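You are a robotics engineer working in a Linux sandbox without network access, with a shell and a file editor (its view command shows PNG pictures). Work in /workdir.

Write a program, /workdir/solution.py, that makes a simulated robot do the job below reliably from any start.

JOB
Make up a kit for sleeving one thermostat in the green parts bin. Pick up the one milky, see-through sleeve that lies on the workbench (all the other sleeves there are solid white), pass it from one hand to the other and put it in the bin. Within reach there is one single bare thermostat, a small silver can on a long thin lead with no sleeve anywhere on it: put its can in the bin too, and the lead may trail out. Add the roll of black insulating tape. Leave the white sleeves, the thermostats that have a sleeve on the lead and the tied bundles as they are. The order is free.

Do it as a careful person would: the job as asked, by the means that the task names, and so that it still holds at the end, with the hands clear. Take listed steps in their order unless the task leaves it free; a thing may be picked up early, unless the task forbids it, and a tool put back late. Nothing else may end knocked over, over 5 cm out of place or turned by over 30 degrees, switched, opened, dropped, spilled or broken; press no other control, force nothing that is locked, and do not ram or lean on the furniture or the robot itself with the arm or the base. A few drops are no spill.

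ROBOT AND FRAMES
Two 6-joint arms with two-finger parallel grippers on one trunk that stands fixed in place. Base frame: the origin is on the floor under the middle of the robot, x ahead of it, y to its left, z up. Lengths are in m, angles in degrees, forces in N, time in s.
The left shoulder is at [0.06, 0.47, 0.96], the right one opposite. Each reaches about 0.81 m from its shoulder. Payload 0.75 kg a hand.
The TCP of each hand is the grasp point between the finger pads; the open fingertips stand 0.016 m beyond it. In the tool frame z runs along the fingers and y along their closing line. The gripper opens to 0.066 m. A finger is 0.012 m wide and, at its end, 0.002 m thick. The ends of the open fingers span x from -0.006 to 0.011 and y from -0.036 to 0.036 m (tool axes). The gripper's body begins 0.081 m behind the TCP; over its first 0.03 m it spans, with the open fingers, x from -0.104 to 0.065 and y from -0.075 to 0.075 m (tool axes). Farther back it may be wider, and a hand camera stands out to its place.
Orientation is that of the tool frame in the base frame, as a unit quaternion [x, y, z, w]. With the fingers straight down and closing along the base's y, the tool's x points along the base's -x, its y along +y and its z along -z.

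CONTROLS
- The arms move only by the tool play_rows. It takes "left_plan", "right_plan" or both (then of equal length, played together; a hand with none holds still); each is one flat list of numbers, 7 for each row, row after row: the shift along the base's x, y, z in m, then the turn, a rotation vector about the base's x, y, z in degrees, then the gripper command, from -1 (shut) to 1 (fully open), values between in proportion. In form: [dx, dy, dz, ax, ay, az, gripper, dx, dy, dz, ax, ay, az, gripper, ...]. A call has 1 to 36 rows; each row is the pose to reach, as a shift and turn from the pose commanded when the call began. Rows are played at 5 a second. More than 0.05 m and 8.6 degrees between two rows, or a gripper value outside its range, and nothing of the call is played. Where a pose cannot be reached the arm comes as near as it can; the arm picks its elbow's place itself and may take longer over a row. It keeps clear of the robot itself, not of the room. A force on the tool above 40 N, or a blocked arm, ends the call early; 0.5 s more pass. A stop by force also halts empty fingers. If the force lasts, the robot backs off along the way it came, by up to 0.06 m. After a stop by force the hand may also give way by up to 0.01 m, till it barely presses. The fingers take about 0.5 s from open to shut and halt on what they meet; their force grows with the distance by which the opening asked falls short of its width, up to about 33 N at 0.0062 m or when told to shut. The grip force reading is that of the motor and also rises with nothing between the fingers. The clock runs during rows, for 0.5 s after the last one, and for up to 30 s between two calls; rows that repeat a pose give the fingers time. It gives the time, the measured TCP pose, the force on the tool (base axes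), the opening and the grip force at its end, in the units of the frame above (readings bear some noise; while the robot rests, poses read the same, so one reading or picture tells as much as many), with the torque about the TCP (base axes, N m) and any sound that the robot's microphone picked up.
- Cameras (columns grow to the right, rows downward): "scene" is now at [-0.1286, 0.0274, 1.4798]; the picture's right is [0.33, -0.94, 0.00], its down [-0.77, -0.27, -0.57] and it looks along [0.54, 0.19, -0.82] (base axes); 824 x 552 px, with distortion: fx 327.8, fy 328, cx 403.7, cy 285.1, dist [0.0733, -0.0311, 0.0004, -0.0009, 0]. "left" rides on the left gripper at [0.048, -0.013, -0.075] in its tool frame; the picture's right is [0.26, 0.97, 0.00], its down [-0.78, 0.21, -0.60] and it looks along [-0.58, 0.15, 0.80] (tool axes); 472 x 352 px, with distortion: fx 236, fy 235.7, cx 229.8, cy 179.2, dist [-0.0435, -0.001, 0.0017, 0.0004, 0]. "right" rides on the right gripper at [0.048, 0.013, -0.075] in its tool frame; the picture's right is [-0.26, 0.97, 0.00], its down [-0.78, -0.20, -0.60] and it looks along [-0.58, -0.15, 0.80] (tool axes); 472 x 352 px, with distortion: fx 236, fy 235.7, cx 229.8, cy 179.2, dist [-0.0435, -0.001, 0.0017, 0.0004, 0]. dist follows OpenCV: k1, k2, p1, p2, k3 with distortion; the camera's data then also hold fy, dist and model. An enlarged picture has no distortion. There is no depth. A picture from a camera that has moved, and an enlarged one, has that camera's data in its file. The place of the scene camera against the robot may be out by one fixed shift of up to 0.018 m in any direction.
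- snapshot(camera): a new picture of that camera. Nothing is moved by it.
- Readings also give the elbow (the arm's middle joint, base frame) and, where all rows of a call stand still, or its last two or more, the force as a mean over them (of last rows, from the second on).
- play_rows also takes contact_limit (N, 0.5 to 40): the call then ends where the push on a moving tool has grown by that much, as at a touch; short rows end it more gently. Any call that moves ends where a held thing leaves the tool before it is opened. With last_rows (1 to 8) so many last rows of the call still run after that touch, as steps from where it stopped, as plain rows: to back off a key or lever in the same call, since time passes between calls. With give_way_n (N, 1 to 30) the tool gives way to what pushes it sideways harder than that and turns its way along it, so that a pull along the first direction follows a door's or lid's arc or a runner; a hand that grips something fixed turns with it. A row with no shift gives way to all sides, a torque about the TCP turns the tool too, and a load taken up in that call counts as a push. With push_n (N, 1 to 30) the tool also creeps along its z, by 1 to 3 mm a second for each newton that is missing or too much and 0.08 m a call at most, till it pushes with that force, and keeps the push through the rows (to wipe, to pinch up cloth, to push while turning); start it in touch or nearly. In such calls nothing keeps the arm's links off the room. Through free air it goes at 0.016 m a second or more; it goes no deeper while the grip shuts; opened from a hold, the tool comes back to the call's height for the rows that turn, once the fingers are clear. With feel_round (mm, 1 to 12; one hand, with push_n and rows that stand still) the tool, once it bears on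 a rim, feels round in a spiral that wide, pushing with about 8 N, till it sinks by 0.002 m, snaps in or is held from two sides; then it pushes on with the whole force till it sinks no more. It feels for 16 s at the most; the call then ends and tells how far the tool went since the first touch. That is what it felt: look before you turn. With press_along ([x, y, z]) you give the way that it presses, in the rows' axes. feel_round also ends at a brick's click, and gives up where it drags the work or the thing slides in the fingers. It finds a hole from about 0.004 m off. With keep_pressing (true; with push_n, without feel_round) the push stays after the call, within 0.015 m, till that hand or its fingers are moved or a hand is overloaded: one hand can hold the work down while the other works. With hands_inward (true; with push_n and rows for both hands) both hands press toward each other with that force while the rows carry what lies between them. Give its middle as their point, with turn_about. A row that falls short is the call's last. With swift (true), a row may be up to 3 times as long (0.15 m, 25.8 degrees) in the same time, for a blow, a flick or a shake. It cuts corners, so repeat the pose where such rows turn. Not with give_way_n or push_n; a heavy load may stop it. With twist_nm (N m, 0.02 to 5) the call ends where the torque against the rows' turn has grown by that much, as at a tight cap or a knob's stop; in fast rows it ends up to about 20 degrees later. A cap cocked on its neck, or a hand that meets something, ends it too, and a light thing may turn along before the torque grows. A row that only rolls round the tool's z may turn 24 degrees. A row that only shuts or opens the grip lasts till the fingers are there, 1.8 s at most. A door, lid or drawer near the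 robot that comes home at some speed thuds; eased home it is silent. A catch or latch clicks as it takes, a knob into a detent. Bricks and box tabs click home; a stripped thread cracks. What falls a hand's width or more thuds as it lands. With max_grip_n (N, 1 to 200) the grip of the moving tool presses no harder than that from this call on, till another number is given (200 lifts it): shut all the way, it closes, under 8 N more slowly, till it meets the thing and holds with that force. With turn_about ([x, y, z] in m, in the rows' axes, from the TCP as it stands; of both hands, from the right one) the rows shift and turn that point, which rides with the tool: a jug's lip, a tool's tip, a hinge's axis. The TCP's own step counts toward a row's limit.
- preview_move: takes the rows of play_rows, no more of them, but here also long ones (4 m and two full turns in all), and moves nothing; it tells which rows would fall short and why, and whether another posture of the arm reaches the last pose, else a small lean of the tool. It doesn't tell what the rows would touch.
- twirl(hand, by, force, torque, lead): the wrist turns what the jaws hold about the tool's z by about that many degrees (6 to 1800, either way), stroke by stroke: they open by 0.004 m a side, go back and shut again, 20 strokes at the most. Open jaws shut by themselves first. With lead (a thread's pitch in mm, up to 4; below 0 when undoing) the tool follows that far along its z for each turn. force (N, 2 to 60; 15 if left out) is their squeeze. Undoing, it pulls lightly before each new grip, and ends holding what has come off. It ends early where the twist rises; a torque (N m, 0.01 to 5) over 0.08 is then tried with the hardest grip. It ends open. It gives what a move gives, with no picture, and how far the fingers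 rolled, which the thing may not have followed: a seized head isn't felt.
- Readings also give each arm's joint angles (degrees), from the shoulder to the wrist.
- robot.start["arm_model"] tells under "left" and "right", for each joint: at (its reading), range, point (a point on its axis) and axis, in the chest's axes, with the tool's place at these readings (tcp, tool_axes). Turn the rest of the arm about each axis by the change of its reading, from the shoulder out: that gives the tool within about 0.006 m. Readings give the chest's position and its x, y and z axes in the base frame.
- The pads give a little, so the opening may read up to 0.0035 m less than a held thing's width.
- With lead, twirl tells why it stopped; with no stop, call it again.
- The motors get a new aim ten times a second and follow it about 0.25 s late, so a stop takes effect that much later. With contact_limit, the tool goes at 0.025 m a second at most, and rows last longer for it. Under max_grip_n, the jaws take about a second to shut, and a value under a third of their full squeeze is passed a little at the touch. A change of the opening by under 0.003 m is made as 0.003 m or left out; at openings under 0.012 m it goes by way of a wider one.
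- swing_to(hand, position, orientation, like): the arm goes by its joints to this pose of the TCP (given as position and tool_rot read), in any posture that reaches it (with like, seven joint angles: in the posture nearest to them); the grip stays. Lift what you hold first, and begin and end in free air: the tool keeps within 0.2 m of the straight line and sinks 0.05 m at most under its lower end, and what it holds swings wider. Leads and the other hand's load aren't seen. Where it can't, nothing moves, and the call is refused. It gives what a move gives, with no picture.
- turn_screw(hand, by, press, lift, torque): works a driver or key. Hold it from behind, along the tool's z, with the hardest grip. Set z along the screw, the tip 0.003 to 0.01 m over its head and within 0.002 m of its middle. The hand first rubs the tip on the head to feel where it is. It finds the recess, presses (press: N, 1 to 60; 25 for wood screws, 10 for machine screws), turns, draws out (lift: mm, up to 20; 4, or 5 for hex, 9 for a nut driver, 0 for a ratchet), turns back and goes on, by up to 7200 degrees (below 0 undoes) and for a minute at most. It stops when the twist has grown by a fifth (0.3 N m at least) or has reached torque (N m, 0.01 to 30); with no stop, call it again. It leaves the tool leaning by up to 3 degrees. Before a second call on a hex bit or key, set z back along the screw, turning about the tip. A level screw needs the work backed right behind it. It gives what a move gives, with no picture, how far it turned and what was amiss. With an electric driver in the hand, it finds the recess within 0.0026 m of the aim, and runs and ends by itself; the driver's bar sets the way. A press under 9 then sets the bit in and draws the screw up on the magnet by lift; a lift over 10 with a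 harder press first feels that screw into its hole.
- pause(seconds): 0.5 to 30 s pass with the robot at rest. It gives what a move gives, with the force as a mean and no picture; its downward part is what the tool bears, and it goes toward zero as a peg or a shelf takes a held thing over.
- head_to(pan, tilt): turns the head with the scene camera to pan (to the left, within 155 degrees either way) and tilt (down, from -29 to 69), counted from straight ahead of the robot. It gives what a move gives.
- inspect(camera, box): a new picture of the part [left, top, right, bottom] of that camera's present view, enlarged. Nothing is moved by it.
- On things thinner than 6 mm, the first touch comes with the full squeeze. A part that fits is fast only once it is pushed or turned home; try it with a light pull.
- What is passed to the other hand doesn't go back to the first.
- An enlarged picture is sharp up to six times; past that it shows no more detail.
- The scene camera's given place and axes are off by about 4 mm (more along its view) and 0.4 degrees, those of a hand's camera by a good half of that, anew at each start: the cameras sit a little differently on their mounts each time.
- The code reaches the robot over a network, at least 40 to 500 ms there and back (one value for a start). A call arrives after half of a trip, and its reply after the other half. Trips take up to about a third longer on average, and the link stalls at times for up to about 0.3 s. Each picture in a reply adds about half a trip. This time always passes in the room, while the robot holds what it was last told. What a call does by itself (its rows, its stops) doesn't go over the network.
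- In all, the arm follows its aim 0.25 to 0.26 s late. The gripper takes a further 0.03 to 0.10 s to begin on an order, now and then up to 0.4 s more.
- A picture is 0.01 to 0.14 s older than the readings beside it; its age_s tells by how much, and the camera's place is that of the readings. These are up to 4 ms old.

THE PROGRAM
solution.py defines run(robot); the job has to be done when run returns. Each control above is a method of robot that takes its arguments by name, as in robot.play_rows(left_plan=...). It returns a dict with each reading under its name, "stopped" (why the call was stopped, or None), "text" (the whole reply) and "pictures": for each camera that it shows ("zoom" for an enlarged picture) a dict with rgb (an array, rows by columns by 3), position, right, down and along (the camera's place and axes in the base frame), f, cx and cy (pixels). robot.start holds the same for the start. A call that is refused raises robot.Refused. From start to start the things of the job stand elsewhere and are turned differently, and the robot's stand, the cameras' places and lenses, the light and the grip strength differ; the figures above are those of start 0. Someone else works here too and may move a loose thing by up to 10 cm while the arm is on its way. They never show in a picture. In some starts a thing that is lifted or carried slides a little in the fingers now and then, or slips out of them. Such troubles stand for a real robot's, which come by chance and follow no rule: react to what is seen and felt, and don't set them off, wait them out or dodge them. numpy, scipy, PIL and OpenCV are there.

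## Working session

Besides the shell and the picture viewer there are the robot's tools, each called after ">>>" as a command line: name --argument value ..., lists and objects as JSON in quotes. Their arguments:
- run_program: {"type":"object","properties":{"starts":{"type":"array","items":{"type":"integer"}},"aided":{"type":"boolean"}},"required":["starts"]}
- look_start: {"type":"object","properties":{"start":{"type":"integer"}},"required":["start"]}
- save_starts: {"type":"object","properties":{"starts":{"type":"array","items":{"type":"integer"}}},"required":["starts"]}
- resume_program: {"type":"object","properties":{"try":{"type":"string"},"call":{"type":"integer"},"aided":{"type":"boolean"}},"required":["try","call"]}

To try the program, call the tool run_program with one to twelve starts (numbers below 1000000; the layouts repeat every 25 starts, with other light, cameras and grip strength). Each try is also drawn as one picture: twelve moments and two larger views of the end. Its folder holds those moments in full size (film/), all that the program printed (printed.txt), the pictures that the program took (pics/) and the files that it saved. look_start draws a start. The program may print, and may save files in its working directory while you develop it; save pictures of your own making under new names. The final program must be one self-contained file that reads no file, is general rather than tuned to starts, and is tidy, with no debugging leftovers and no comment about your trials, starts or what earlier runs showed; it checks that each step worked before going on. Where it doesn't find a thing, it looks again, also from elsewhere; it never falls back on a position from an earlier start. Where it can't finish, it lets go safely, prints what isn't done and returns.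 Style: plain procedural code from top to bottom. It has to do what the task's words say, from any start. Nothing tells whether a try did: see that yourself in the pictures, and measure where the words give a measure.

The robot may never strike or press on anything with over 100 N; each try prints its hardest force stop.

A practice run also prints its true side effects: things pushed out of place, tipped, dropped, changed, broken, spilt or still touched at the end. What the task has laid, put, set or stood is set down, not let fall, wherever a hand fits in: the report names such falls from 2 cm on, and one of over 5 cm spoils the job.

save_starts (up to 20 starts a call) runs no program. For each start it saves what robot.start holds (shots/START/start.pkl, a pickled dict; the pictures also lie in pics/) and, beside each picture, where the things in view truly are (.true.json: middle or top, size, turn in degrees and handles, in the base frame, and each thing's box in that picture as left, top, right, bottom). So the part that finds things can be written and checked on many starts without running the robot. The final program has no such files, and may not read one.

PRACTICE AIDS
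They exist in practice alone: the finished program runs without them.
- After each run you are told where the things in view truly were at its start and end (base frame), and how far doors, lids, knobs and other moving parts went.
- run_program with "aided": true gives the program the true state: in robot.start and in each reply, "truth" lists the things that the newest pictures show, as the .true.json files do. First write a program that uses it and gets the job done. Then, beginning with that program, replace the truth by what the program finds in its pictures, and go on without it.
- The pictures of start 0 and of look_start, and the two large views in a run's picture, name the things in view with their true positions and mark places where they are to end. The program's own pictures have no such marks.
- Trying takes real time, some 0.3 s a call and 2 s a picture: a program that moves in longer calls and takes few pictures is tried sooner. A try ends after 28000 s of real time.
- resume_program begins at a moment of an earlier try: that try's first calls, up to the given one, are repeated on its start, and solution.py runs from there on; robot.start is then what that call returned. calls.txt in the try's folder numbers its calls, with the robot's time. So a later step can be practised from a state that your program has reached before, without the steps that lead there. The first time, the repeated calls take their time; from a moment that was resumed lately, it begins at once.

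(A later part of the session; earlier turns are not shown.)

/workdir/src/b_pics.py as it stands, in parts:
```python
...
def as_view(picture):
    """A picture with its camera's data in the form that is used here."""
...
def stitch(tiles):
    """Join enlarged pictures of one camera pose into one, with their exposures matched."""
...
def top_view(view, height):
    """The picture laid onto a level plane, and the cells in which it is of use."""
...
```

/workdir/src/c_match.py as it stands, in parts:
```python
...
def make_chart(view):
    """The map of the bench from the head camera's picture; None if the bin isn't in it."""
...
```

```bash
cd /workdir; ls; ls src dev runs; cat src/a_head.py
```

```text
dev
pics
runs
shots
solution.py
src
start0
view
dev:
base.py
ctl.py
feas.py
geo.py
id1.py
id2.py
id3.py
id4.py
kin.py
m1.py
m2.py
o1.py
o2.py
pnp.py
reg.pkl
t1.py
t2.py
t3.py

runs:
003_start0
004_start0
005_start0
005_start1
006_start0
007_start10
007_start11
007_start14
007_start15
007_start3
007_start4

src:
a_head.py
b_pics.py
c_match.py
"""Make up a sleeving kit in the green parts bin: milky sleeve, bare thermostat, tape.

The head camera gives a map of the bench. Each hand camera is matched to that map,
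which tells where the fingers truly are. Things are taken so that they hang below
the fingertips, because the gripper's body is too wide to go deep into the bin.
"""
import cv2
import numpy as np
from scipy.optimize import least_squares
from scipy.spatial import ConvexHull, cKDTree
from scipy.spatial.transform import Rotation

# The room and the parts (m).
BENCH = 0.78
BIN_LENGTH, BIN_WIDTH, BIN_HEIGHT, BIN_FRONT, BIN_FLOOR = 0.235, 0.15, 0.125, 0.066, 0.004
TAPE_OUTER, TAPE_INNER, TAPE_HEIGHT = 0.031, 0.016, 0.019
SLEEVE_LENGTH, SLEEVE_RADIUS, SLEEVE_BOW = 0.099, 0.0025, 0.006

# The map: a top view whose first cell is its far left corner.
CELL = 0.001
MAP_CORNER = np.array([1.0, 0.55])
MAP_SHAPE = (700, 900)

# The robot.
SIDE = {"left": -1, "right": 1}
SHOULDER = {"left": np.array([0.06, 0.47, 0.96]), "right": np.array([0.06, -0.47, 0.96])}
UPPER_ARM, FOREARM, HAND = np.array([0.06, 0.0, 0.3]), 0.3, 0.1998
TIP = 0.016
FULL_OPENING = 0.066
DOWN = np.diag([-1.0, 1.0, -1.0])
WRIST_TO_TOOL = np.array([[0.0, 0, 1], [0, 1, 0], [-1, 0, 0]])
UP = np.array([0.0, 0.0, 1.0])


# ---------------------------------------------------------------- geometry

def turn(vector):
    """Rotation matrix (or matrices) of a rotation vector in degrees."""
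    return Rotation.from_rotvec(vector, degrees=True).as_matrix()


def turn_vector(matrix):
    return Rotation.from_matrix(matrix).as_rotvec(degrees=True)


def unit(vector):
    return vector / np.maximum(np.linalg.norm(vector, axis=-1, keepdims=True), 1e-12)


def corners(xs, ys, zs):
    return [[x, y, z] for x in xs for y in ys for z in zs]


def forward(hand, joints):
    """Tool pose for six joint angles."""
    side = SIDE[hand]
    waist, shoulder, elbow, roll, pitch, spin = joints
    axes = turn([0, 0, side * waist]) @ turn([0, shoulder, 0])
    place = SHOULDER[hand] + axes @ UPPER_ARM
    axes = axes @ turn([0, elbow - 90, 0])
    place = place + FOREARM * axes[:, 0]
    axes = axes @ turn([side * roll, 0, 0]) @ turn([0, pitch, 0]) @ turn([side * spin, 0, 0])
    return place + HAND * axes[:, 0], axes @ WRIST_TO_TOOL


def inverse(hand, place, axes):
    """Elbow-up joint angles for one tool pose or a stack of them."""
    wrist = place - HAND * axes[..., 2] - SHOULDER[hand]
    waist = np.arctan2(wrist[..., 1], wrist[..., 0])
    out, rise = np.hypot(wrist[..., 0], wrist[..., 1]), wrist[..., 2]
    span, upper = np.hypot(out, rise), np.linalg.norm(UPPER_ARM)
    lift = np.arctan2(rise, out) + np.arccos(
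        np.clip((upper ** 2 + span ** 2 - FOREARM ** 2) / (2 * upper * span), -1, 1))
    slope = -np.arctan2(rise - upper * np.sin(lift), out - upper * np.cos(lift))
    shoulder = np.pi / 2 - lift - np.arctan2(UPPER_ARM[0], UPPER_ARM[2])
    forearm = Rotation.from_euler("ZY", np.stack([waist, slope], -1)).as_matrix()
    bend = np.swapaxes(forearm, -1, -2) @ axes @ WRIST_TO_TOOL.T
    roll = np.arctan2(bend[..., 1, 0], -bend[..., 2, 0])
    pitch = np.arccos(np.clip(bend[..., 0, 0], -1, 1))
    spin = np.arctan2(bend[..., 0, 1], bend[..., 0, 2])
    side = SIDE[hand]
    return np.degrees(np.stack([side * waist, shoulder, slope + np.pi / 2 - shoulder,
                                side * roll, pitch, side * spin], -1))


def finger_corners(opening, side):
    inner = opening / 2
    return np.array(corners([-0.004, 0.008], [side * inner, side * (inner + 0.003)], [TIP])
                    + corners([-0.028, 0.028], [side * (inner + 0.002), side * (inner + 0.028)], [-0.048])
                    + corners([-0.021, 0.021], [side * (inner + 0.002), side * (inner + 0.028)], [-0.077]))
```

```bash
cd /workdir; cat src/b_pics.py; cat src/c_match.py
```

```text
# ---------------------------------------------------------------- pictures

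def as_view(picture):
    """A picture with its camera's data in the form that is used here."""
    axes = np.column_stack([picture["right"], picture["down"], picture["along"]])
    return {"rgb": np.asarray(picture["rgb"], np.float32),
            "place": np.array(picture["position"], float),
            "axes": Rotation.from_matrix(axes).as_matrix(),
            "focal": np.array([picture["f"], picture.get("fy", picture["f"])], float),
            "centre": np.array([picture["cx"], picture["cy"]], float),
            "dist": np.array(picture.get("dist", np.zeros(5)), float)}


def project(view, points):
    """Pixels of points; those far outside the field of view get -1000."""
    local = (np.asarray(points) - view["place"]) @ view["axes"]
    depth = np.maximum(local[..., 2], 1e-4)
    x, y = local[..., 0] / depth, local[..., 1] / depth
    k1, k2, p1, p2, k3 = view["dist"]
    square = np.minimum(x * x + y * y, 3.0)
    radial = 1 + square * (k1 + square * (k2 + square * k3))
    pixels = np.stack([x * radial + 2 * p1 * x * y + p2 * (square + 2 * x * x),
                       y * radial + 2 * p2 * x * y + p1 * (square + 2 * y * y)], -1)
    return np.where(square[..., None] < 3.0, pixels * view["focal"] + view["centre"], -1000.0)


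def rays(view, pixels):
    """Unit rays through pixels, in the camera's own axes."""
    if len(pixels) == 0:
        return np.zeros((0, 3))
    flat = (np.asarray(pixels, float) - view["centre"]) / view["focal"]
    flat = cv2.undistortPoints(flat.reshape(-1, 1, 2), np.eye(3), view["dist"]).reshape(-1, 2)
    return unit(np.column_stack([flat, np.ones(len(flat))]))


def sample(image, pixels):
    """Image values at pixels given as (column, row); zero outside."""
    pixels = np.asarray(pixels, np.float32)
    grid = pixels.reshape(-1, 1, 2) if pixels.ndim != 3 else pixels
    values = cv2.remap(image, grid[..., 0], grid[..., 1], cv2.INTER_LINEAR)
    return values.reshape(pixels.shape[:-1] + image.shape[2:])


def blur(image, sigma):
    return cv2.GaussianBlur(image.astype(np.float32), (0, 0), sigma)


def disc(size):
    return cv2.getStructuringElement(cv2.MORPH_ELLIPSE, (size, size))


def grow(mask, size):
    return cv2.dilate(mask.astype(np.uint8), disc(size)) > 0


def cell_place(cells, height):
    """Places in the room of map cells given as (column, row)."""
    flat = MAP_CORNER - np.asarray(cells)[..., ::-1] * CELL
    return np.concatenate([flat, np.full(flat.shape[:-1] + (1,), height)], -1)


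def place_cell(points):
    return ((MAP_CORNER - np.asarray(points)[..., :2]) / CELL)[..., ::-1]


def stitch(tiles):
    """Join enlarged pictures of one camera pose into one, with their exposures matched."""
    focal = tiles[0]["focal"]
    low = np.min([-t["centre"] / t["focal"] for t in tiles], 0) * focal
    high = np.max([(t["rgb"].shape[1::-1] - t["centre"]) / t["focal"] for t in tiles], 0) * focal
    size = tuple(int(n) for n in np.ceil(high - low))
    total, weight = np.zeros(size[::-1] + (3,), np.float32), np.zeros(size[::-1], np.float32)
    for tile in tiles:
        scale = focal / tile["focal"]
        matrix = np.column_stack([np.diag(scale), -low - scale * tile["centre"]])
        inside = np.pad(np.ones(np.subtract(tile["rgb"].shape[:2], 4), np.uint8), 2)
        share = cv2.warpAffine(cv2.distanceTransform(inside, cv2.DIST_L1, 3), matrix, size)
        rgb = cv2.warpAffine(tile["rgb"], matrix, size, flags=cv2.INTER_CUBIC)
        both = (share > 1) & (weight > 1) & (rgb.min(2) > 40) & (rgb.max(2) < 200)
        if both.sum() > 200:
            rgb *= np.median(total[both] / weight[both, None] / rgb[both], 0)
        total += rgb * share[..., None]
        weight += share
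    return dict(tiles[0], rgb=total / np.maximum(weight, 1e-6)[..., None], centre=-low, usable=weight > 0)


def green_share(rgb):
    """How much greener than red and blue a colour is, as a share of its green."""
    return (rgb[..., 1] - np.maximum(rgb[..., 0], rgb[..., 2])) / (rgb[..., 1] + 8)


def top_view(view, height):
    """The picture laid onto a level plane, and the cells in which it is of use."""
    cells = np.stack(np.meshgrid(np.arange(MAP_SHAPE[1]), np.arange(MAP_SHAPE[0])), -1)
    points = cell_place(cells, height)
    pixels = project(view, points)
    reach = np.linalg.norm(points - view["place"], axis=-1)
    footprint = reach ** 2 / max(view["place"][2] - height, 1e-3) / view["focal"][0]
    usable = (sample(view["usable"].astype(np.float32), pixels) > 0.99) & (footprint < 0.003)
    return sample(blur(view["rgb"], 0.6), pixels), usable


def relief(view):
    """Top view as brightness over that of the bare bench nearby, and where it holds."""
    rgb, usable = top_view(view, BENCH + 0.0015)
    usable &= ~grow(green_share(blur(rgb, 1)) > 0.22, 5)
    grey = rgb.mean(2)
    if usable.sum() < 500:
        return np.zeros_like(grey), usable
    spread = blur(grey * usable, 8) / np.maximum(blur(usable, 8), 1e-3)
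    filled = np.where(usable, grey, spread)
    plain = cv2.medianBlur(np.clip(filled, 0, 255).astype(np.uint8), 31)
    plain = np.clip(blur(plain, 3), 0.6 * np.median(grey[usable]), 1.35 * np.median(grey[usable]))
    return np.where(usable, grey / np.maximum(plain, 1) - 1, 0).astype(np.float32), usable


def centre_lines(bright, usable, sigma):
    """Cells on the middle of thin bright things, and the normals there."""
    smooth = blur(np.maximum(bright, 0), sigma)
    d_row, d_col = np.gradient(smooth)
    row_row, row_col = np.gradient(d_row)
    col_col = np.gradient(d_col, axis=1)
    mean, split = (row_row + col_col) / 2, np.hypot((col_col - row_row) / 2, row_col)
    across, along = mean - split, mean + split
    rows, cols = np.nonzero((across * sigma ** 2 < -0.06) & (np.abs(along) < -0.4 * across)
                            & ~grow(~usable, 7))
    angle = np.arctan2(2 * row_col[rows, cols], (col_col - row_row)[rows, cols]) / 2 + np.pi / 2
    normals = np.column_stack([np.cos(angle), np.sin(angle)])
    offset = -(d_col[rows, cols] * normals[:, 0] + d_row[rows, cols] * normals[:, 1]) / across[rows, cols]
    on_line = np.abs(offset) < 0.55
    return (np.column_stack([cols, rows]) + offset[:, None] * normals)[on_line], normals[on_line]


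# ---------------------------------------------------------------- the bin

def bin_outline_rays(view):
    """Rays through the outline of the bin's green."""
    rgb = blur(view["rgb"], 0.8)
    share = green_share(rgb)
    green = cv2.morphologyEx(((share > 0.25) & view["usable"]).astype(np.uint8), cv2.MORPH_OPEN, disc(3))
    green = cv2.morphologyEx(green, cv2.MORPH_CLOSE, disc(5))
    outlines = cv2.findContours(green, cv2.RETR_EXTERNAL, cv2.CHAIN_APPROX_NONE)[0]
    areas = [cv2.contourArea(outline) for outline in outlines]
    outlines = [o[:, 0] for o, area in zip(outlines, areas) if area > max(0.2 * max(areas), 300)]
    if not outlines:
        return np.zeros((0, 3))
    pixels = np.vstack(outlines)
    pixels = pixels[~grow(np.pad(~view["usable"], 1, constant_values=True), 13)[pixels[:, 1] + 1, pixels[:, 0] + 1]]
    pixels = pixels[::max(1, len(pixels) // 300)]
    if len(pixels) == 0:
        return np.zeros((0, 3))
    d_row, d_col = np.gradient(blur(green, 2))
    outward = -unit(np.column_stack([d_col[pixels[:, 1], pixels[:, 0]], d_row[pixels[:, 1], pixels[:, 0]]]))
    steps = np.arange(-4, 4.1, 0.5)
    excess = rgb[..., 1] - (rgb[..., 0] + rgb[..., 2]) / 2
    profile = sample(excess, pixels[:, None] + steps[:, None] * outward[:, None])
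    fall = np.maximum(-np.diff(profile, axis=1), 0) ** 3 + 1e-6
    offset = fall @ (steps[1:] - 0.25) / fall.sum(1)
    return rays(view, pixels + offset[:, None] * outward)


def bin_hull():
    """Corners, edges and the faces beside each edge of the bin's outside, in its own frame."""
    points = []
    for height, inset in ((0.001, 0.002), (BIN_HEIGHT, 0.0)):
        x, y = BIN_LENGTH / 2 - inset, BIN_WIDTH / 2 - inset
        points += corners([-x, x], [0.004 - y, y - 0.004], [height]) + corners([0.004 - x, x - 0.004], [-y, y], [height])
    points = np.array(points)
    hull = ConvexHull(points)
    edges = [(*np.delete(face, k), i, j) for i, face in enumerate(hull.simplices)
             for k, j in enumerate(hull.neighbors[i])
             if i < j and hull.equations[i, :3] @ hull.equations[j, :3] < 0.99999]
    return points, np.array(edges), hull.equations


BIN_HULL = bin_hull()


def outline_miss(eye, directions, bin_pose):
    """Angle (rad) by which rays from the eye pass outside the bin's outline."""
    points, edges, faces = BIN_HULL
    eye = (eye - bin_pose[0]) @ bin_pose[1]
    seen = faces[:, :3] @ eye + faces[:, 3] > 0
    edges = edges[seen[edges[:, 2]] != seen[edges[:, 3]]]
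    if len(edges) == 0:
        return np.full(len(directions), -1.0)
    normals = unit(np.cross(points[edges[:, 0]] - eye, points[edges[:, 1]] - eye))
    normals *= np.sign(normals @ (eye - points.mean(0)))[:, None]
    return (directions @ bin_pose[1] @ normals.T).max(1)


def find_bin(view):
    """The bin's pose, and how much higher than told the camera is; None if it isn't seen."""
    directions = bin_outline_rays(view) @ view["axes"].T
    if len(directions) < 100:
        return None
    middle = directions.mean(0)
    guess = view["place"] + middle * (BENCH + BIN_HEIGHT / 2 - view["place"][2]) / middle[2]

    def pose_of(x):
        return np.array([x[0], x[1], BENCH]), turn([0, 0, x[2]])

    def misses(x):
        return outline_miss(view["place"] + x[3] * UP, directions, pose_of(x)) * 1000

    fits = [least_squares(lambda x: np.append(misses(x), x[3] / 0.02), [guess[0], guess[1], yaw, 0],
                          loss="soft_l1", x_scale=[0.01, 0.01, 3, 0.01]) for yaw in (-45, 0, 45)]
    best = least_squares(lambda x: np.append(misses(x), x[3] / 0.02), min(fits, key=lambda fit: fit.cost).x,
                         loss="cauchy", x_scale=[0.01, 0.01, 3, 0.01]).x
    if np.mean(np.abs(misses(best)) < 2) < 0.55:
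        return None
    return pose_of(best), best[3]


# ---------------------------------------------------------------- matching a hand's picture to the map

def clear_of_fingers(view, tool, opening):
    """Pixels of a hand's picture that its own fingers don't cover."""
    covered = np.zeros(view["rgb"].shape[:2], np.uint8)
    for side in (-1, 1):
        points = finger_corners(opening, side)
        tip, base = points[:4], points[4:8]
        outline = np.vstack([tip + share * (base - tip) for share in np.linspace(0, 1, 9)] + [points[8:]])
        local = (outline @ tool[1].T + tool[0] - view["place"]) @ view["axes"]
        pixels = local[:, :2] / np.maximum(local[:, 2:], 0.004) * view["focal"] + view["centre"]
        cv2.fillConvexPoly(covered, cv2.convexHull(pixels.astype(np.int32)), 1)
    return ~grow(covered, 19)


def bulky(bright, usable):
    """Cells of things that are too broad to be a lead or a sleeve."""
    odd = ((np.abs(blur(bright, 0.7)) > 0.22) & usable).astype(np.uint8)
    return cv2.morphologyEx(cv2.morphologyEx(odd, cv2.MORPH_CLOSE, disc(3)), cv2.MORPH_OPEN, disc(13)) > 0


def flat_lines(bright, usable):
    """Centre lines of the leads and sleeves that lie flat on the bench."""
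    cells, normals = centre_lines(bright, usable, 1.8)
    keep = sample((~grow(bulky(bright, usable), 13)).astype(np.float32), cells) > 0.5 if len(cells) else []
    return cells[keep], normals[keep]


def nudged(pose, change, pivot):
    """A pose shifted by change[:3] and turned about the pivot by change[3:]."""
    rotation = turn(change[3:])
    return pivot + change[:3] + rotation @ (pose[0] - pivot), rotation @ pose[1]


def on_plane(place, directions, height):
    """Where rays from a place meet a level plane."""
    down = np.minimum(directions[..., 2:], -0.02)
    return place + directions * (height - place[..., 2:]) / down


def match_to_map(view, pivot, chart, spread):
    """The change of the camera's pose that lays its picture on the map, and how well it fits.

    The change is a shift and a turn about the pivot; spread holds their expected sizes.
    """
    height = BENCH + 0.0015
    cells, normals = flat_lines(*relief(view))
    pick = slice(None, None, max(1, len(cells) // 400))
    cells, normals = cells[pick], normals[pick]
    points = cell_place(cells, height)
    line_rays = unit(points - view["place"]) @ view["axes"]
    reach = np.linalg.norm(points - view["place"], axis=1)
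    slack = 0.5 + 1.5 * reach ** 2 / (view["place"][2] - height) / view["focal"][0] / CELL
    rim_rays = bin_outline_rays(view)
    pose = view["place"], view["axes"]

    def line_cells(change):
        place, axes = nudged(pose, change, pivot)
        return place_cell(on_plane(place, line_rays @ axes.T, height))

    def rim_misses(change):
        place, axes = nudged(pose, change, pivot)
        return outline_miss(place, rim_rays @ axes.T, chart["bin"]) * view["focal"][0]

    def pair(change):
        found = line_cells(change)
        nearest = chart["tree"].query(np.column_stack([found, heading_code(normals)]))[1]
        return nearest, np.linalg.norm(found - chart["cells"][nearest], axis=1)

    def misses(change, nearest, paired):
        across = np.sum((line_cells(change) - chart["cells"][nearest]) * chart["normals"][nearest], 1)
        return np.concatenate([(across / slack)[paired], rim_misses(change)])

    def refine(change):
        for gate in (10, 6, 3, 2):
            nearest, gap = pair(change)
            paired = gap < gate * slack
            for _ in range(2):
                miss = misses(change, nearest, paired)
                slope = np.column_stack([misses(change + step, nearest, paired) - miss
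                                         for step in np.diag(spread * 0.01)]) * 100
                weight = 0.1 / (1 + (3 * miss / gate) ** 2) ** 2
                change = change - spread * np.linalg.solve(slope.T @ (slope * weight[:, None]) + np.eye(6),
                                                           slope.T @ (weight * miss) + change / spread)
        fits = np.concatenate([pair(change)[1] / slack, np.abs(rim_misses(change))])
        return np.exp(-fits ** 2 / 4).sum() - 3 * np.sum((change / spread) ** 2), change, np.sum(fits < 2)

    if len(line_rays) + len(rim_rays) < 40:
        return np.zeros(6), 0.0, 0
    starts = [np.zeros(6)]
    if len(line_rays) > 20:
        trials = np.random.default_rng(0).normal(size=(6000, 6)) * spread
        rotations = turn(trials[:, 3:])
        places = pivot + trials[:, :3] + rotations @ (pose[0] - pivot)
        some = slice(None, None, max(1, len(line_rays) // 100))
        found = on_plane(places[:, None], line_rays[some] @ np.swapaxes(rotations @ pose[1], 1, 2), height)
        closeness = sample(chart["closeness"], place_cell(found)) @ (1 / slack[some])
        starts += list(trials[np.argsort(-closeness)[:12]])
    _, change, count = max((refine(start) for start in starts), key=lambda result: result[0])
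    return change, count / (len(line_rays) + len(rim_rays)), count


def heading_code(normals):
    """Two numbers that are alike for lines that run alike."""
    return 5 * np.column_stack([normals[:, 0] ** 2 - normals[:, 1] ** 2, 2 * normals[:, 0] * normals[:, 1]])


def make_chart(view):
    """The map of the bench from the head camera's picture; None if the bin isn't in it."""
    found = find_bin(view)
    if found is None:
        return None
    view = dict(view, place=view["place"] + found[1] * UP)
    bright, usable = relief(view)
    cells, normals = flat_lines(bright, usable)
    drawn = np.ones(MAP_SHAPE, np.uint8)
    drawn[cells[:, 1].round().astype(int), cells[:, 0].round().astype(int)] = 0
    return {"view": view, "bin": found[0], "bright": bright, "usable": usable, "cells": cells, "normals": normals,
            "tree": cKDTree(np.column_stack([cells, heading_code(normals)])),
            "closeness": np.exp(-cv2.distanceTransform(drawn, cv2.DIST_L2, 3) / 4)}
```

```bash
cd /workdir; cat dev/ctl.py; cat dev/geo.py; cat dev/feas.py; cat dev/t1.py; cat dev/t2.py; cat solution.py | tail -60
```

```text
ARM={};TR=[]
def near(q,ref):
    q=q.copy();q[[3,5]]+=360*np.round((ref-q)[[3,5]]/360);return q
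def init(r):
    S['r']=r
    for h in SIDE:
        ARM[h]=dict(cmd=pose(r,h),grip=1.,way=np.zeros(6),bias=np.array([0,-.7,-.4,0,-.2,0.]),play=np.array([.15,1.1,.42,.12,.2,.17]))
def drive(robot,goals,step=.02,hold=3,learn=True,say=True):
    plans={};n=1;ends={}
    for h,(p,R) in goals.items():
        p0,R0=pose(S['r'],h)
        n=int(max(n,np.ceil(np.linalg.norm(p-p0)/step),np.ceil(np.degrees(Rot.from_matrix(R@R0.T).magnitude())/(step*250))))
    for h,(p,R) in goals.items():
        a=ARM[h];p0,R0=pose(S['r'],h);w=np.degrees(Rot.from_matrix(R@R0.T).as_rotvec())
        ref=near(ik(h,p0,R0),joints(S['r'],h));rows=[]
        for i in list(range(1,n+1))+[n]*hold:
            q=near(ik(h,p0+(p-p0)*i/n,rv(w*i/n)@R0),ref)
            moved=np.abs(q-ref)>.08
            a['way']=np.where(moved,np.sign(q-ref),a['way']);ref=np.where(moved,q,ref)
            pc,Rc=fk(h,q+a['bias']+a['way']*a['play'])
            rows+=list(pc-a['cmd'][0])+list(np.degrees(Rot.from_matrix(Rc@a['cmd'][1].T).as_rotvec()))+[a['grip']]
        plans[h+'_plan']=[float(x) for x in rows];a['cmd']=(pc,Rc);ends[h]=q
    r=keep('move',robot.play_rows(**plans))
    for h,q in ends.items():
        a=ARM[h];p1,R1=pose(r,h);e=q-near(ik(h,p1,R1),q)
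        if r['stopped']: a['cmd']=(p1,R1)
        elif learn:
            TR.append((h,q,q+a['bias']+a['way']*a['play'],q-e,a['way'].copy(),n))
            a['bias']+=e*.6
        if say: print(h,'err mm',np.round((p1-goals[h][0])*1000,1),'q',np.round(e,2),r['stopped'])
    return r
def look_at(robot,pic,P,f):
    u=proj(np.array(P,float),pic)[0];H,W=pic['rgb'].shape[:2];w=W*pic['f']/f/2;hh=w*H/W
    return robot.inspect(camera='scene',box=[int(u[0]-w),int(u[1]-hh),int(u[0]+w),int(u[1]+hh)])['pictures']['zoom']
import numpy as np
from scipy.spatial.transform import Rotation as Rot
from scipy.spatial import ConvexHull
DOWN=np.array([[-1.,0,0],[0,1,0],[0,0,-1]])
def rv(v): return Rot.from_rotvec(np.radians(v)).as_matrix()
def edges(V,step=0.008):
    V=np.array(V,float); H=ConvexHull(V); out=[V]
    E=set()
    for i,(s,nb) in enumerate(zip(H.simplices,H.neighbors)):
        for k in range(3):
            if abs(H.equations[i,:3]@H.equations[nb[k],:3])<0.9999:
                E.add(tuple(sorted(np.delete(s,k))))
    for a,b in E:
        n=int(np.linalg.norm(V[a]-V[b])/step)+1
        out.append(V[a]+np.outer(np.arange(1,n)/n,V[b]-V[a]))
    return np.vstack(out)
def box(x,y,z): return [[a,b,c] for a in x for b in y for c in z]
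def hand_points(hand,opening):
    s=1 if hand=='right' else -1
    parts=[box([-.021,.021],[-.076,.076],[-.077,-.1])+box([-.036,.036],[-.015,.015],[-.097,-.1]),
      box([-.03,.024],[-.017,.017],[-.1,-.137]),
      [[x,y,z] for x,z in [(-.104,-.096),(-.117,-.122),(-.077,-.14),(-.064,-.115)] for y in (-.021,.021)],
      [[x,y,z] for x,z in [(-.036,-.085),(-.03,-.137),(-.077,-.14),(-.07,-.115)] for y in (-.018,.018)],
      box([.047,.069],[s*.005,s*.026],[-.075,-.098]),
      box([.02,.05],[s*.005,s*.02],[-.085,-.095]),
      box([-.027,.027],[-.027,.027],[-.137,-.225])]
    for t in (-1,1):
        o=opening/2
        parts.append(box([-.004,.008],[t*o,t*(o+.003)],[.016])+box([-.028,.028],[t*(o+.003),t*(o+.028)],[-.048])+box([-.021,.021],[t*(o+.003),t*(o+.028)],[-.077]))
    return np.vstack([edges(p) for p in parts])
BOXES=np.array([[[-.1175,.071,0],[.1175,.075,.125]],[[-.1175,-.075,0],[.1175,-.071,.125]],
  [[.1135,-.075,0],[.1175,.075,.125]],[[.098,-.075,.1],[.1175,.075,.118]],[[-.1175,-.075,0],[-.1135,.075,.066]],
  [[-.1175,.062,0],[-.1135,.075,.125]],[[-.1175,-.075,0],[-.1135,-.062,.125]]])
def clear(P):
    c=BOXES.mean(1);h=(BOXES[:,1]-BOXES[:,0])/2
    d=np.abs(P[...,None,:]-c)-h
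    return (np.linalg.norm(np.maximum(d,0),axis=-1)+np.minimum(d.max(-1),0)).min(-1)
SH={'left':np.array([.06,.47,.96]),'right':np.array([.06,-.47,.96])}
def maxreach(dz):
    # horizontal reach of wrist at height dz over the shoulder
    return np.minimum(np.sqrt(np.maximum(0.597**2-dz**2,0)),0.299+np.sqrt(np.maximum(0.09-(0.06-dz)**2*(dz<0.06),0)))
def reach_margin(hand,p,R):
    w=p-0.2*R[...,:,2]-SH[hand]
    return maxreach(w[...,2])-np.hypot(w[...,0],w[...,1])
import sys; sys.path.insert(0,'dev')
from geo import *
from scipy.optimize import differential_evolution
def study(hand,bx,by,c,opening=0.025,seed=0):
    G=hand_points(hand,opening); b=np.array([bx,by,0.78])
    def f(X):
        x,y,h,lx,ly,roll=X
        R=Rot.from_rotvec(np.radians(np.stack([ly,-lx,lx*0],-1))).as_matrix()@Rot.from_rotvec(np.radians(np.stack([roll*0,roll*0,roll],-1))).as_matrix()@DOWN
        tip=np.stack([x,y,h],-1); p=tip-0.016*R[:,:,2]
        P=np.einsum('nij,kj->nki',R,G)+p[:,None]
        cl=clear(P).min(1)
        low=P[...,2].min(1)
        rm=reach_margin(hand,p+b,R)
        return h+10*np.maximum(c-cl,0)+10*np.maximum(-rm,0)+10*np.maximum(0.003-low,0)
    r=differential_evolution(f,[(-.1,.1),(-.06,.06),(0.006,.12),(-10,70),(-60,60),(-180,180)],vectorized=True,updating='deferred',seed=seed,popsize=12,maxiter=150,tol=1e-3,polish=False)
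    return r
for hand in ['left','right']:
  for bx,by in [(.58,.03),(.58,-.02),(.58,-.07),(.58,-.12),(.63,-.02)]:
    rs=sorted([study(hand,bx,by,0.007,seed=s) for s in range(2)],key=lambda r:r.fun)
    print(hand,bx,by,[(round(r.fun*1000,1),np.round(r.x*[1000,1000,1000,1,1,1]).tolist()) for r in rs],flush=True)
import glob,pickle,time,json
for f in sorted(glob.glob('src/[ab]_*.py')): exec(open(f).read())
np.set_printoptions(precision=1,suppress=True,linewidth=200)
for f in sorted(glob.glob('runs/00[67]*/log.pkl')):
    D=pickle.load(open(f,'rb'));t=time.time()
    v=stitch([as_view(p) for p in D['tiles']])
    (p,R),dz=find_bin(v)
    d=bin_outline_rays(v)@v['axes'].T;m=outline_miss(v['place']+dz*UP,d,(p,R))*1000
    print(f[5:16],(p-D['b']-[.58,-.02,.78])*1000,turn_vector(R),'dz %.1f'%(dz*1000),len(m),np.percentile(m,[5,25,50,75,95]),time.time()-t)
v['place']=v['place']+dz*UP
b,u=relief(v);c,n=centre_lines(b,u,1.8)
im=cv2.cvtColor(np.clip(100+b*100,0,255).astype('u1'),cv2.COLOR_GRAY2BGR);im[~u]=(80,0,0)
im[c[:,1].round().astype(int),c[:,0].round().astype(int)]=(0,0,255)
cv2.imwrite('view/a.png',im)
import glob,pickle,time,json
for f in sorted(glob.glob('src/[abc]_*.py')): exec(open(f).read())
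np.set_printoptions(precision=1,suppress=True,linewidth=200)
RES={}
ims=[]
for f in sorted(glob.glob('runs/00[67]*/log.pkl')):
    D=pickle.load(open(f,'rb'))
    ch=make_chart(stitch([as_view(p) for p in D['tiles']]));res=[]
    print(f)
    for i,(h,r,pic) in enumerate(D['hand']):
        t=time.time()
        v=as_view(pic);tool=(np.array(r[h+'_position']),Rotation.from_quat(r[h+'_tool_rot']).as_matrix())
        v['usable']=clear_of_fingers(v,tool,r[h+'_opening'])
        c,share,n=match_to_map(v,tool[0],ch,np.array([.012,.012,.008,2.5,2,2.5]))
        res.append((h,tool,c,share,n))
        if 'start15' in f or 'start4' in f: print(i,h[0],c[:3]*1000,c[3:],'%.2f %d %.1fs'%(share,n,time.time()-t))
        if 'start15' in f:
            v['place'],v['axes']=nudged((v['place'],v['axes']),c,tool[0])
            im=v['rgb'][...,::-1].astype('u1');im[~v['usable'],0]=120
            for u in project(v,cell_place(ch['cells'][::2],BENCH+.0015)): cv2.circle(im,tuple(u.round().astype(int)),0,(0,0,255))
            P=BIN_HULL[0]@ch['bin'][1].T+ch['bin'][0]
            for a,b,_,_ in BIN_HULL[1]:
                for u in project(v,np.linspace(P[a],P[b],40)): cv2.circle(im,tuple(u.round().astype(int)),0,(0,255,255))
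            ims.append(im)
    RES[f]=(res,ch['bin'][0]-D['b']-[.58,-.02,.78])
pickle.dump(RES,open('dev/reg.pkl','wb'))
ims=[ims[i] for i in (0,2,3,5,7,9,10,13,15)]
cv2.imwrite('view/b.png',np.vstack([np.hstack(ims[i*3:i*3+3]) for i in range(3)]))
    az=np.arctan2(w[1],w[0]);r=np.hypot(w[0],w[1]);d=np.linalg.norm(w);a=np.hypot(.06,.3)
    up=np.arctan2(w[2],r)+np.arccos(np.clip((a*a+d*d-.09)/(2*a*d),-1,1))
    fore=-np.arctan2(w[2]-a*np.sin(up),r-a*np.cos(up))
    q1=90-np.degrees(up+np.arctan2(.06,.3))
    M=(rv([0,0,np.degrees(az)])@rv([0,np.degrees(fore),0])).T@R@np.array([[0,0,1.],[0,1,0],[-1,0,0]]).T
    e=Rot.from_matrix(M).as_euler('XYX',degrees=True)
    return np.array([s*np.degrees(az),q1,np.degrees(fore)+90-q1,s*e[0],e[1],s*e[2]])
def joints(r,h): return np.delete(np.array(r[h+'_joint angles']),2)
ARM={};TR=[]
def near(q,ref):
    q=q.copy();q[[3,5]]+=360*np.round((ref-q)[[3,5]]/360);return q
def init(r):
    S['r']=r
    for h in SIDE:
        ARM[h]=dict(cmd=pose(r,h),grip=1.,way=np.zeros(6),bias=np.array([0,-.7,-.4,0,-.2,0.]),play=np.array([.15,1.1,.42,.12,.2,.17]))
def drive(robot,goals,step=.02,hold=3,learn=True,say=True):
    plans={};n=1;ends={}
    for h,(p,R) in goals.items():
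        p0,R0=pose(S['r'],h)
        n=int(max(n,np.ceil(np.linalg.norm(p-p0)/step),np.ceil(np.degrees(Rot.from_matrix(R@R0.T).magnitude())/(step*250))))
    for h,(p,R) in goals.items():
        a=ARM[h];p0,R0=pose(S['r'],h);w=np.degrees(Rot.from_matrix(R@R0.T).as_rotvec())
        ref=near(ik(h,p0,R0),joints(S['r'],h));rows=[]
        for i in list(range(1,n+1))+[n]*hold:
            q=near(ik(h,p0+(p-p0)*i/n,rv(w*i/n)@R0),ref)
            moved=np.abs(q-ref)>.08
            a['way']=np.where(moved,np.sign(q-ref),a['way']);ref=np.where(moved,q,ref)
            pc,Rc=fk(h,q+a['bias']+a['way']*a['play'])
            rows+=list(pc-a['cmd'][0])+list(np.degrees(Rot.from_matrix(Rc@a['cmd'][1].T).as_rotvec()))+[a['grip']]
        plans[h+'_plan']=[float(x) for x in rows];a['cmd']=(pc,Rc);ends[h]=q
    r=keep('move',robot.play_rows(**plans))
    for h,q in ends.items():
        a=ARM[h];p1,R1=pose(r,h);e=q-near(ik(h,p1,R1),q)
        if r['stopped']: a['cmd']=(p1,R1)
        elif learn:
            TR.append((h,q,q+a['bias']+a['way']*a['play'],q-e,a['way'].copy(),n))
            a['bias']+=e*.6
        if say: print(h,'err mm',np.round((p1-goals[h][0])*1000,1),'q',np.round(e,2),r['stopped'])
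    return r
def look_at(robot,pic,P,f):
    u=proj(np.array(P,float),pic)[0];H,W=pic['rgb'].shape[:2];w=W*pic['f']/f/2;hh=w*H/W
    return robot.inspect(camera='scene',box=[int(u[0]-w),int(u[1]-hh),int(u[0]+w),int(u[1]+hh)])['pictures']['zoom']
def run(robot):
    init(robot.start)
    b=np.array([t['centre'] for t in robot.start['truth'] if t['name']=='green parts bin'][0])-[.58,-.02,.842]
    drive(robot,{'left':(np.array([.25,.46,1.1]),DOWN),'right':(np.array([.25,-.44,1.1]),DOWN)})
    robot.head_to(pan=6,tilt=45)
    sc=robot.snapshot(camera='scene')['pictures']['scene']
    out={'scene':sc,'tiles':[look_at(robot,sc,P,1700) for P in [[.46,.27,.78],[.46,-.08,.78],[.74,.3,.78],[.74,-.09,.78]]],'hand':[],'b':b}
    L=[([.40,.16,1.0],lean(0,5),1),([.44,.18,.90],lean(0,5),1),([.58,.18,.88],lean(-14,30),0),([.63,.17,.84],lean(-14,35),-.3),
       ([.52,.19,.9],lean(-80,15),0),([.52,.18,.84],lean(-80,15),-.3),([.45,.17,.92],lean(-60,5,-100),0),([.45,.16,.86],lean(-60,5,-100),-.3),
       ([.42,.12,1.02],lean(-30,15,-60),-1),([.46,.0,1.02],lean(-30,30,0),-1),([.52,-.02,.95],lean(-30,40,0),-1),([.35,.2,1.05],DOWN,1),([.25,.46,1.1],DOWN,1)]
    Rr=[([.35,-.15,1.08],lean(20,15),1),([.44,-.05,1.02],lean(20,28),-1),([.52,-.02,.96],lean(20,35,80),-1),([.42,-.05,1.02],lean(20,25,80),-1),([.42,.08,.98],lean(70,45,0),0)]
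    for h,ps in(('left',L),('right',Rr)):
        for i,(p,R,g) in enumerate(ps):
            ARM[h]['grip']=g
            p=np.array(p)+(b if p[0]>.3 else 0)
            drive(robot,{h:(p,R)},say=False);r=drive(robot,{h:(p,R)},say=False)
            if h=='right' or i<11: out['hand'].append((h,{k:v for k,v in r.items() if k!='pictures'},robot.snapshot(camera=h)['pictures'][h]))
    out['tr']=TR;pickle.dump(out,open('log.pkl','wb'))
```

View /workdir/start0/pics/000_scene.png

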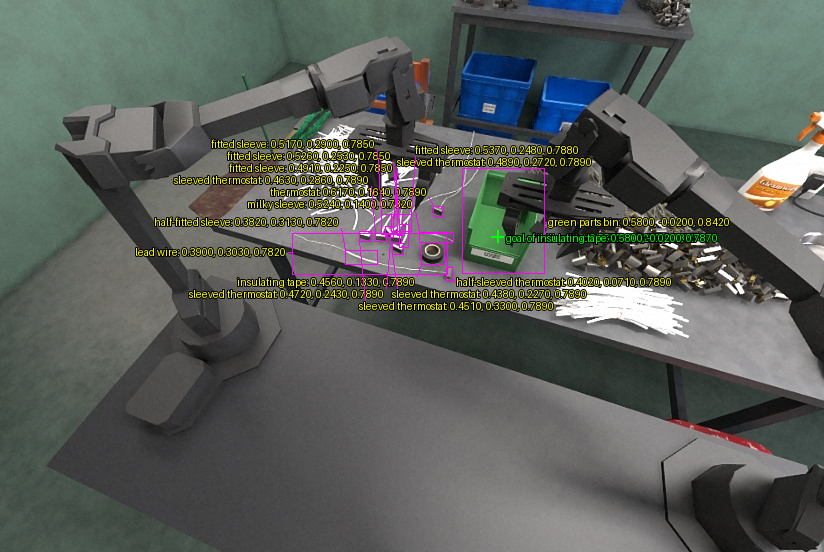

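```bash
cd /workdir; python3 dev/t1.py; cat shots/0/pics/*scene*.true.json | head -c 3000
```

```text
006_start0/ [-2.4 12.8  0. ] [ 0.   0.  -0.1] dz -6.4 353 [-0.7 -0.1  0.   0.2  0.4] 0.9618191719055176
007_start10 [-8.   2.2  0. ] [0.  0.  0.1] dz -4.0 351 [-0.5 -0.2 -0.   0.4  0.4] 0.7340877056121826
007_start11 [10.9 10.   0. ] [0.  0.  0.2] dz 2.7 355 [-0.6 -0.2 -0.1  0.4  2.2] 0.7519586086273193
007_start14 [ -6.6 -10.8   0. ] [ 0.  0. -0.] dz -13.0 361 [-0.6 -0.3  0.1  0.6  3.5] 0.7053399085998535
007_start15 [15.7 -0.2  0. ] [0.  0.  0.4] dz 1.8 346 [-0.6 -0.3  0.2  0.4  0.5] 0.6958856582641602
007_start3/ [  6.2 -19.6   0. ] [ 0.   0.  -0.2] dz 3.7 333 [-0.7 -0.3  0.3  0.4  0.5] 0.7351682186126709
007_start4/ [-0.6  5.2  0. ] [0.  0.  0.4] dz 8.0 346 [-0.5 -0.3  0.2  0.4  0.6] 0.7190940380096436
{"time_s": 0.0, "things": [{"name": "milky sleeve", "centre": [0.524, 0.14, 0.782], "size": [0.099, 0.011, 0.005], "yaw": -90.0, "tilt": 0, "foot_top_z": [0.78, 0.785], "box": [419, 232, 453, 242]}, {"name": "green parts bin", "centre": [0.58, -0.02, 0.842], "size": [0.15, 0.235, 0.125], "yaw": -90.0, "tilt": 0, "foot_top_z": [0.78, 0.905], "handles": [[0.465, -0.02, 0.845]], "box": [462, 168, 544, 273]}, {"name": "thermostat", "centre": [0.617, 0.164, 0.789], "size": [0.03, 0.009, 0.018], "yaw": -104.0, "tilt": 0, "foot_top_z": [0.78, 0.798], "box": [433, 206, 443, 216]}, {"name": "insulating tape", "centre": [0.456, 0.133, 0.789], "size": [0.062, 0.062, 0.019], "yaw": -114.0, "tilt": 0, "foot_top_z": [0.78, 0.799], "box": [421, 242, 444, 264]}, {"name": "half-sleeved thermostat", "centre": [0.402, 0.071, 0.789], "size": [0.03, 0.009, 0.018], "yaw": 4.0, "tilt": 0, "foot_top_z": [0.78, 0.798], "box": [446, 267, 452, 281]}, {"name": "sleeved thermostat", "centre": [0.438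, 0.227, 0.789], "size": [0.03, 0.009, 0.018], "yaw": -102.0, "tilt": 0, "foot_top_z": [0.78, 0.798], "box": [392, 243, 403, 254]}, {"name": "lead wire", "centre": [0.39, 0.303, 0.782], "corners": [[0.402, 0.075, 0.789], [0.4, 0.531, 0.781], [0.4, 0.531, 0.781], [0.402, 0.075, 0.789]], "top_z": 0.789, "box": [292, 233, 447, 274]}, {"name": "half-fitted sleeve", "centre": [0.382, 0.313, 0.782], "size": [0.1, 0.008, 0.005], "yaw": 84.0, "tilt": 0, "foot_top_z": [0.78, 0.785], "box": [345, 250, 377, 264]}, {"name": "sleeved thermostat", "centre": [0.472, 0.243, 0.789], "size": [0.03, 0.009, 0.018], "yaw": -82.0, "tilt": 0, "foot_top_z": [0.78, 0.798], "box": [390, 234, 401, 243]}, {"name": "sleeved thermostat", "centre": [0.463, 0.286, 0.789], "size": [0.03, 0.009, 0.018], "yaw": -76.0, "tilt": 0, "foot_top_z": [0.78, 0.798], "box": [375, 233, 386, 241]}, {"name": "fitted sleeve", "centre": [0.491, 0.225, 0.785], "size": [0.099, 0.012, 0.005], "yaw": 5.0, "tilt": 163, "foot_top_z": [0.778, 0.792], "box": [399, 224, 408, 247]}, {"name": "sleeved thermostat", "centre": [0.489, 0.272, 0.789], "size": [0.03, 0.009, 0.018], "yaw": -130.0, "tilt": 0, "foot_top_z": [0.78, 0.798], "box": [385, 226, 393, 237]}, {"name": "sleeved thermostat", "centre": [0.451, 0.33, 0.789], "size": [0.03, 0.009, 0.018], "yaw": -90.0, "tilt": 0, "foot_top_z": [0.78, 0.798], "box": [359, 231, 371, 241]}, {"name": "fitted sleeve", "centre": [0.526, 0.253, 0.785], "size": [0.1, 0.007, 0.005], "yaw": 12.0, "tilt": 134, "foot_top_z": [0.778, 0.792], "box": [397, 214, 402, 235]}, {"name": "fitted sleeve", "centre": [0.537, 0.248, 0.788], "size": [0.098, 0.014, 0.005], "yaw": -20.0, "tilt": 170, "foot_top_z": [0.782, 0.794], "box": [391, 214, 411, 231]}, {"name": "fitted sleeve", "centre": [0.517, 0.29, 0.785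], "size": [0.1, 0.009, 0.005], "yaw": 0.0, "tilt": 31, "foot_top_z": [0.778, 0.792], "box": [381, 214, 393, 234]}]}
```

```bash
cd /workdir; cat > dev/t4.py <<'E'
import glob,pickle,time,json,sys
for f in sorted(glob.glob('src/[abc]_*.py')): exec(open(f).read())
D=pickle.load(open(sys.argv[1],'rb'))
ch=make_chart(stitch([as_view(p) for p in D['tiles']]))
rgb,u=top_view(ch['view'],BENCH+.0015)
im=np.clip(rgb[...,::-1]*1.3,0,255).astype('u1')[:680,50:650]
cv2.imwrite('view/a.png',cv2.resize(im,None,fx=1.6,fy=1.6,interpolation=cv2.INTER_CUBIC))
cv2.imwrite('view/b.png',ch['view']['rgb'][...,::-1].clip(0,255).astype('u1'))
E
python3 dev/t4.py runs/007_start15/log.pkl
```

```text
(no output)
```

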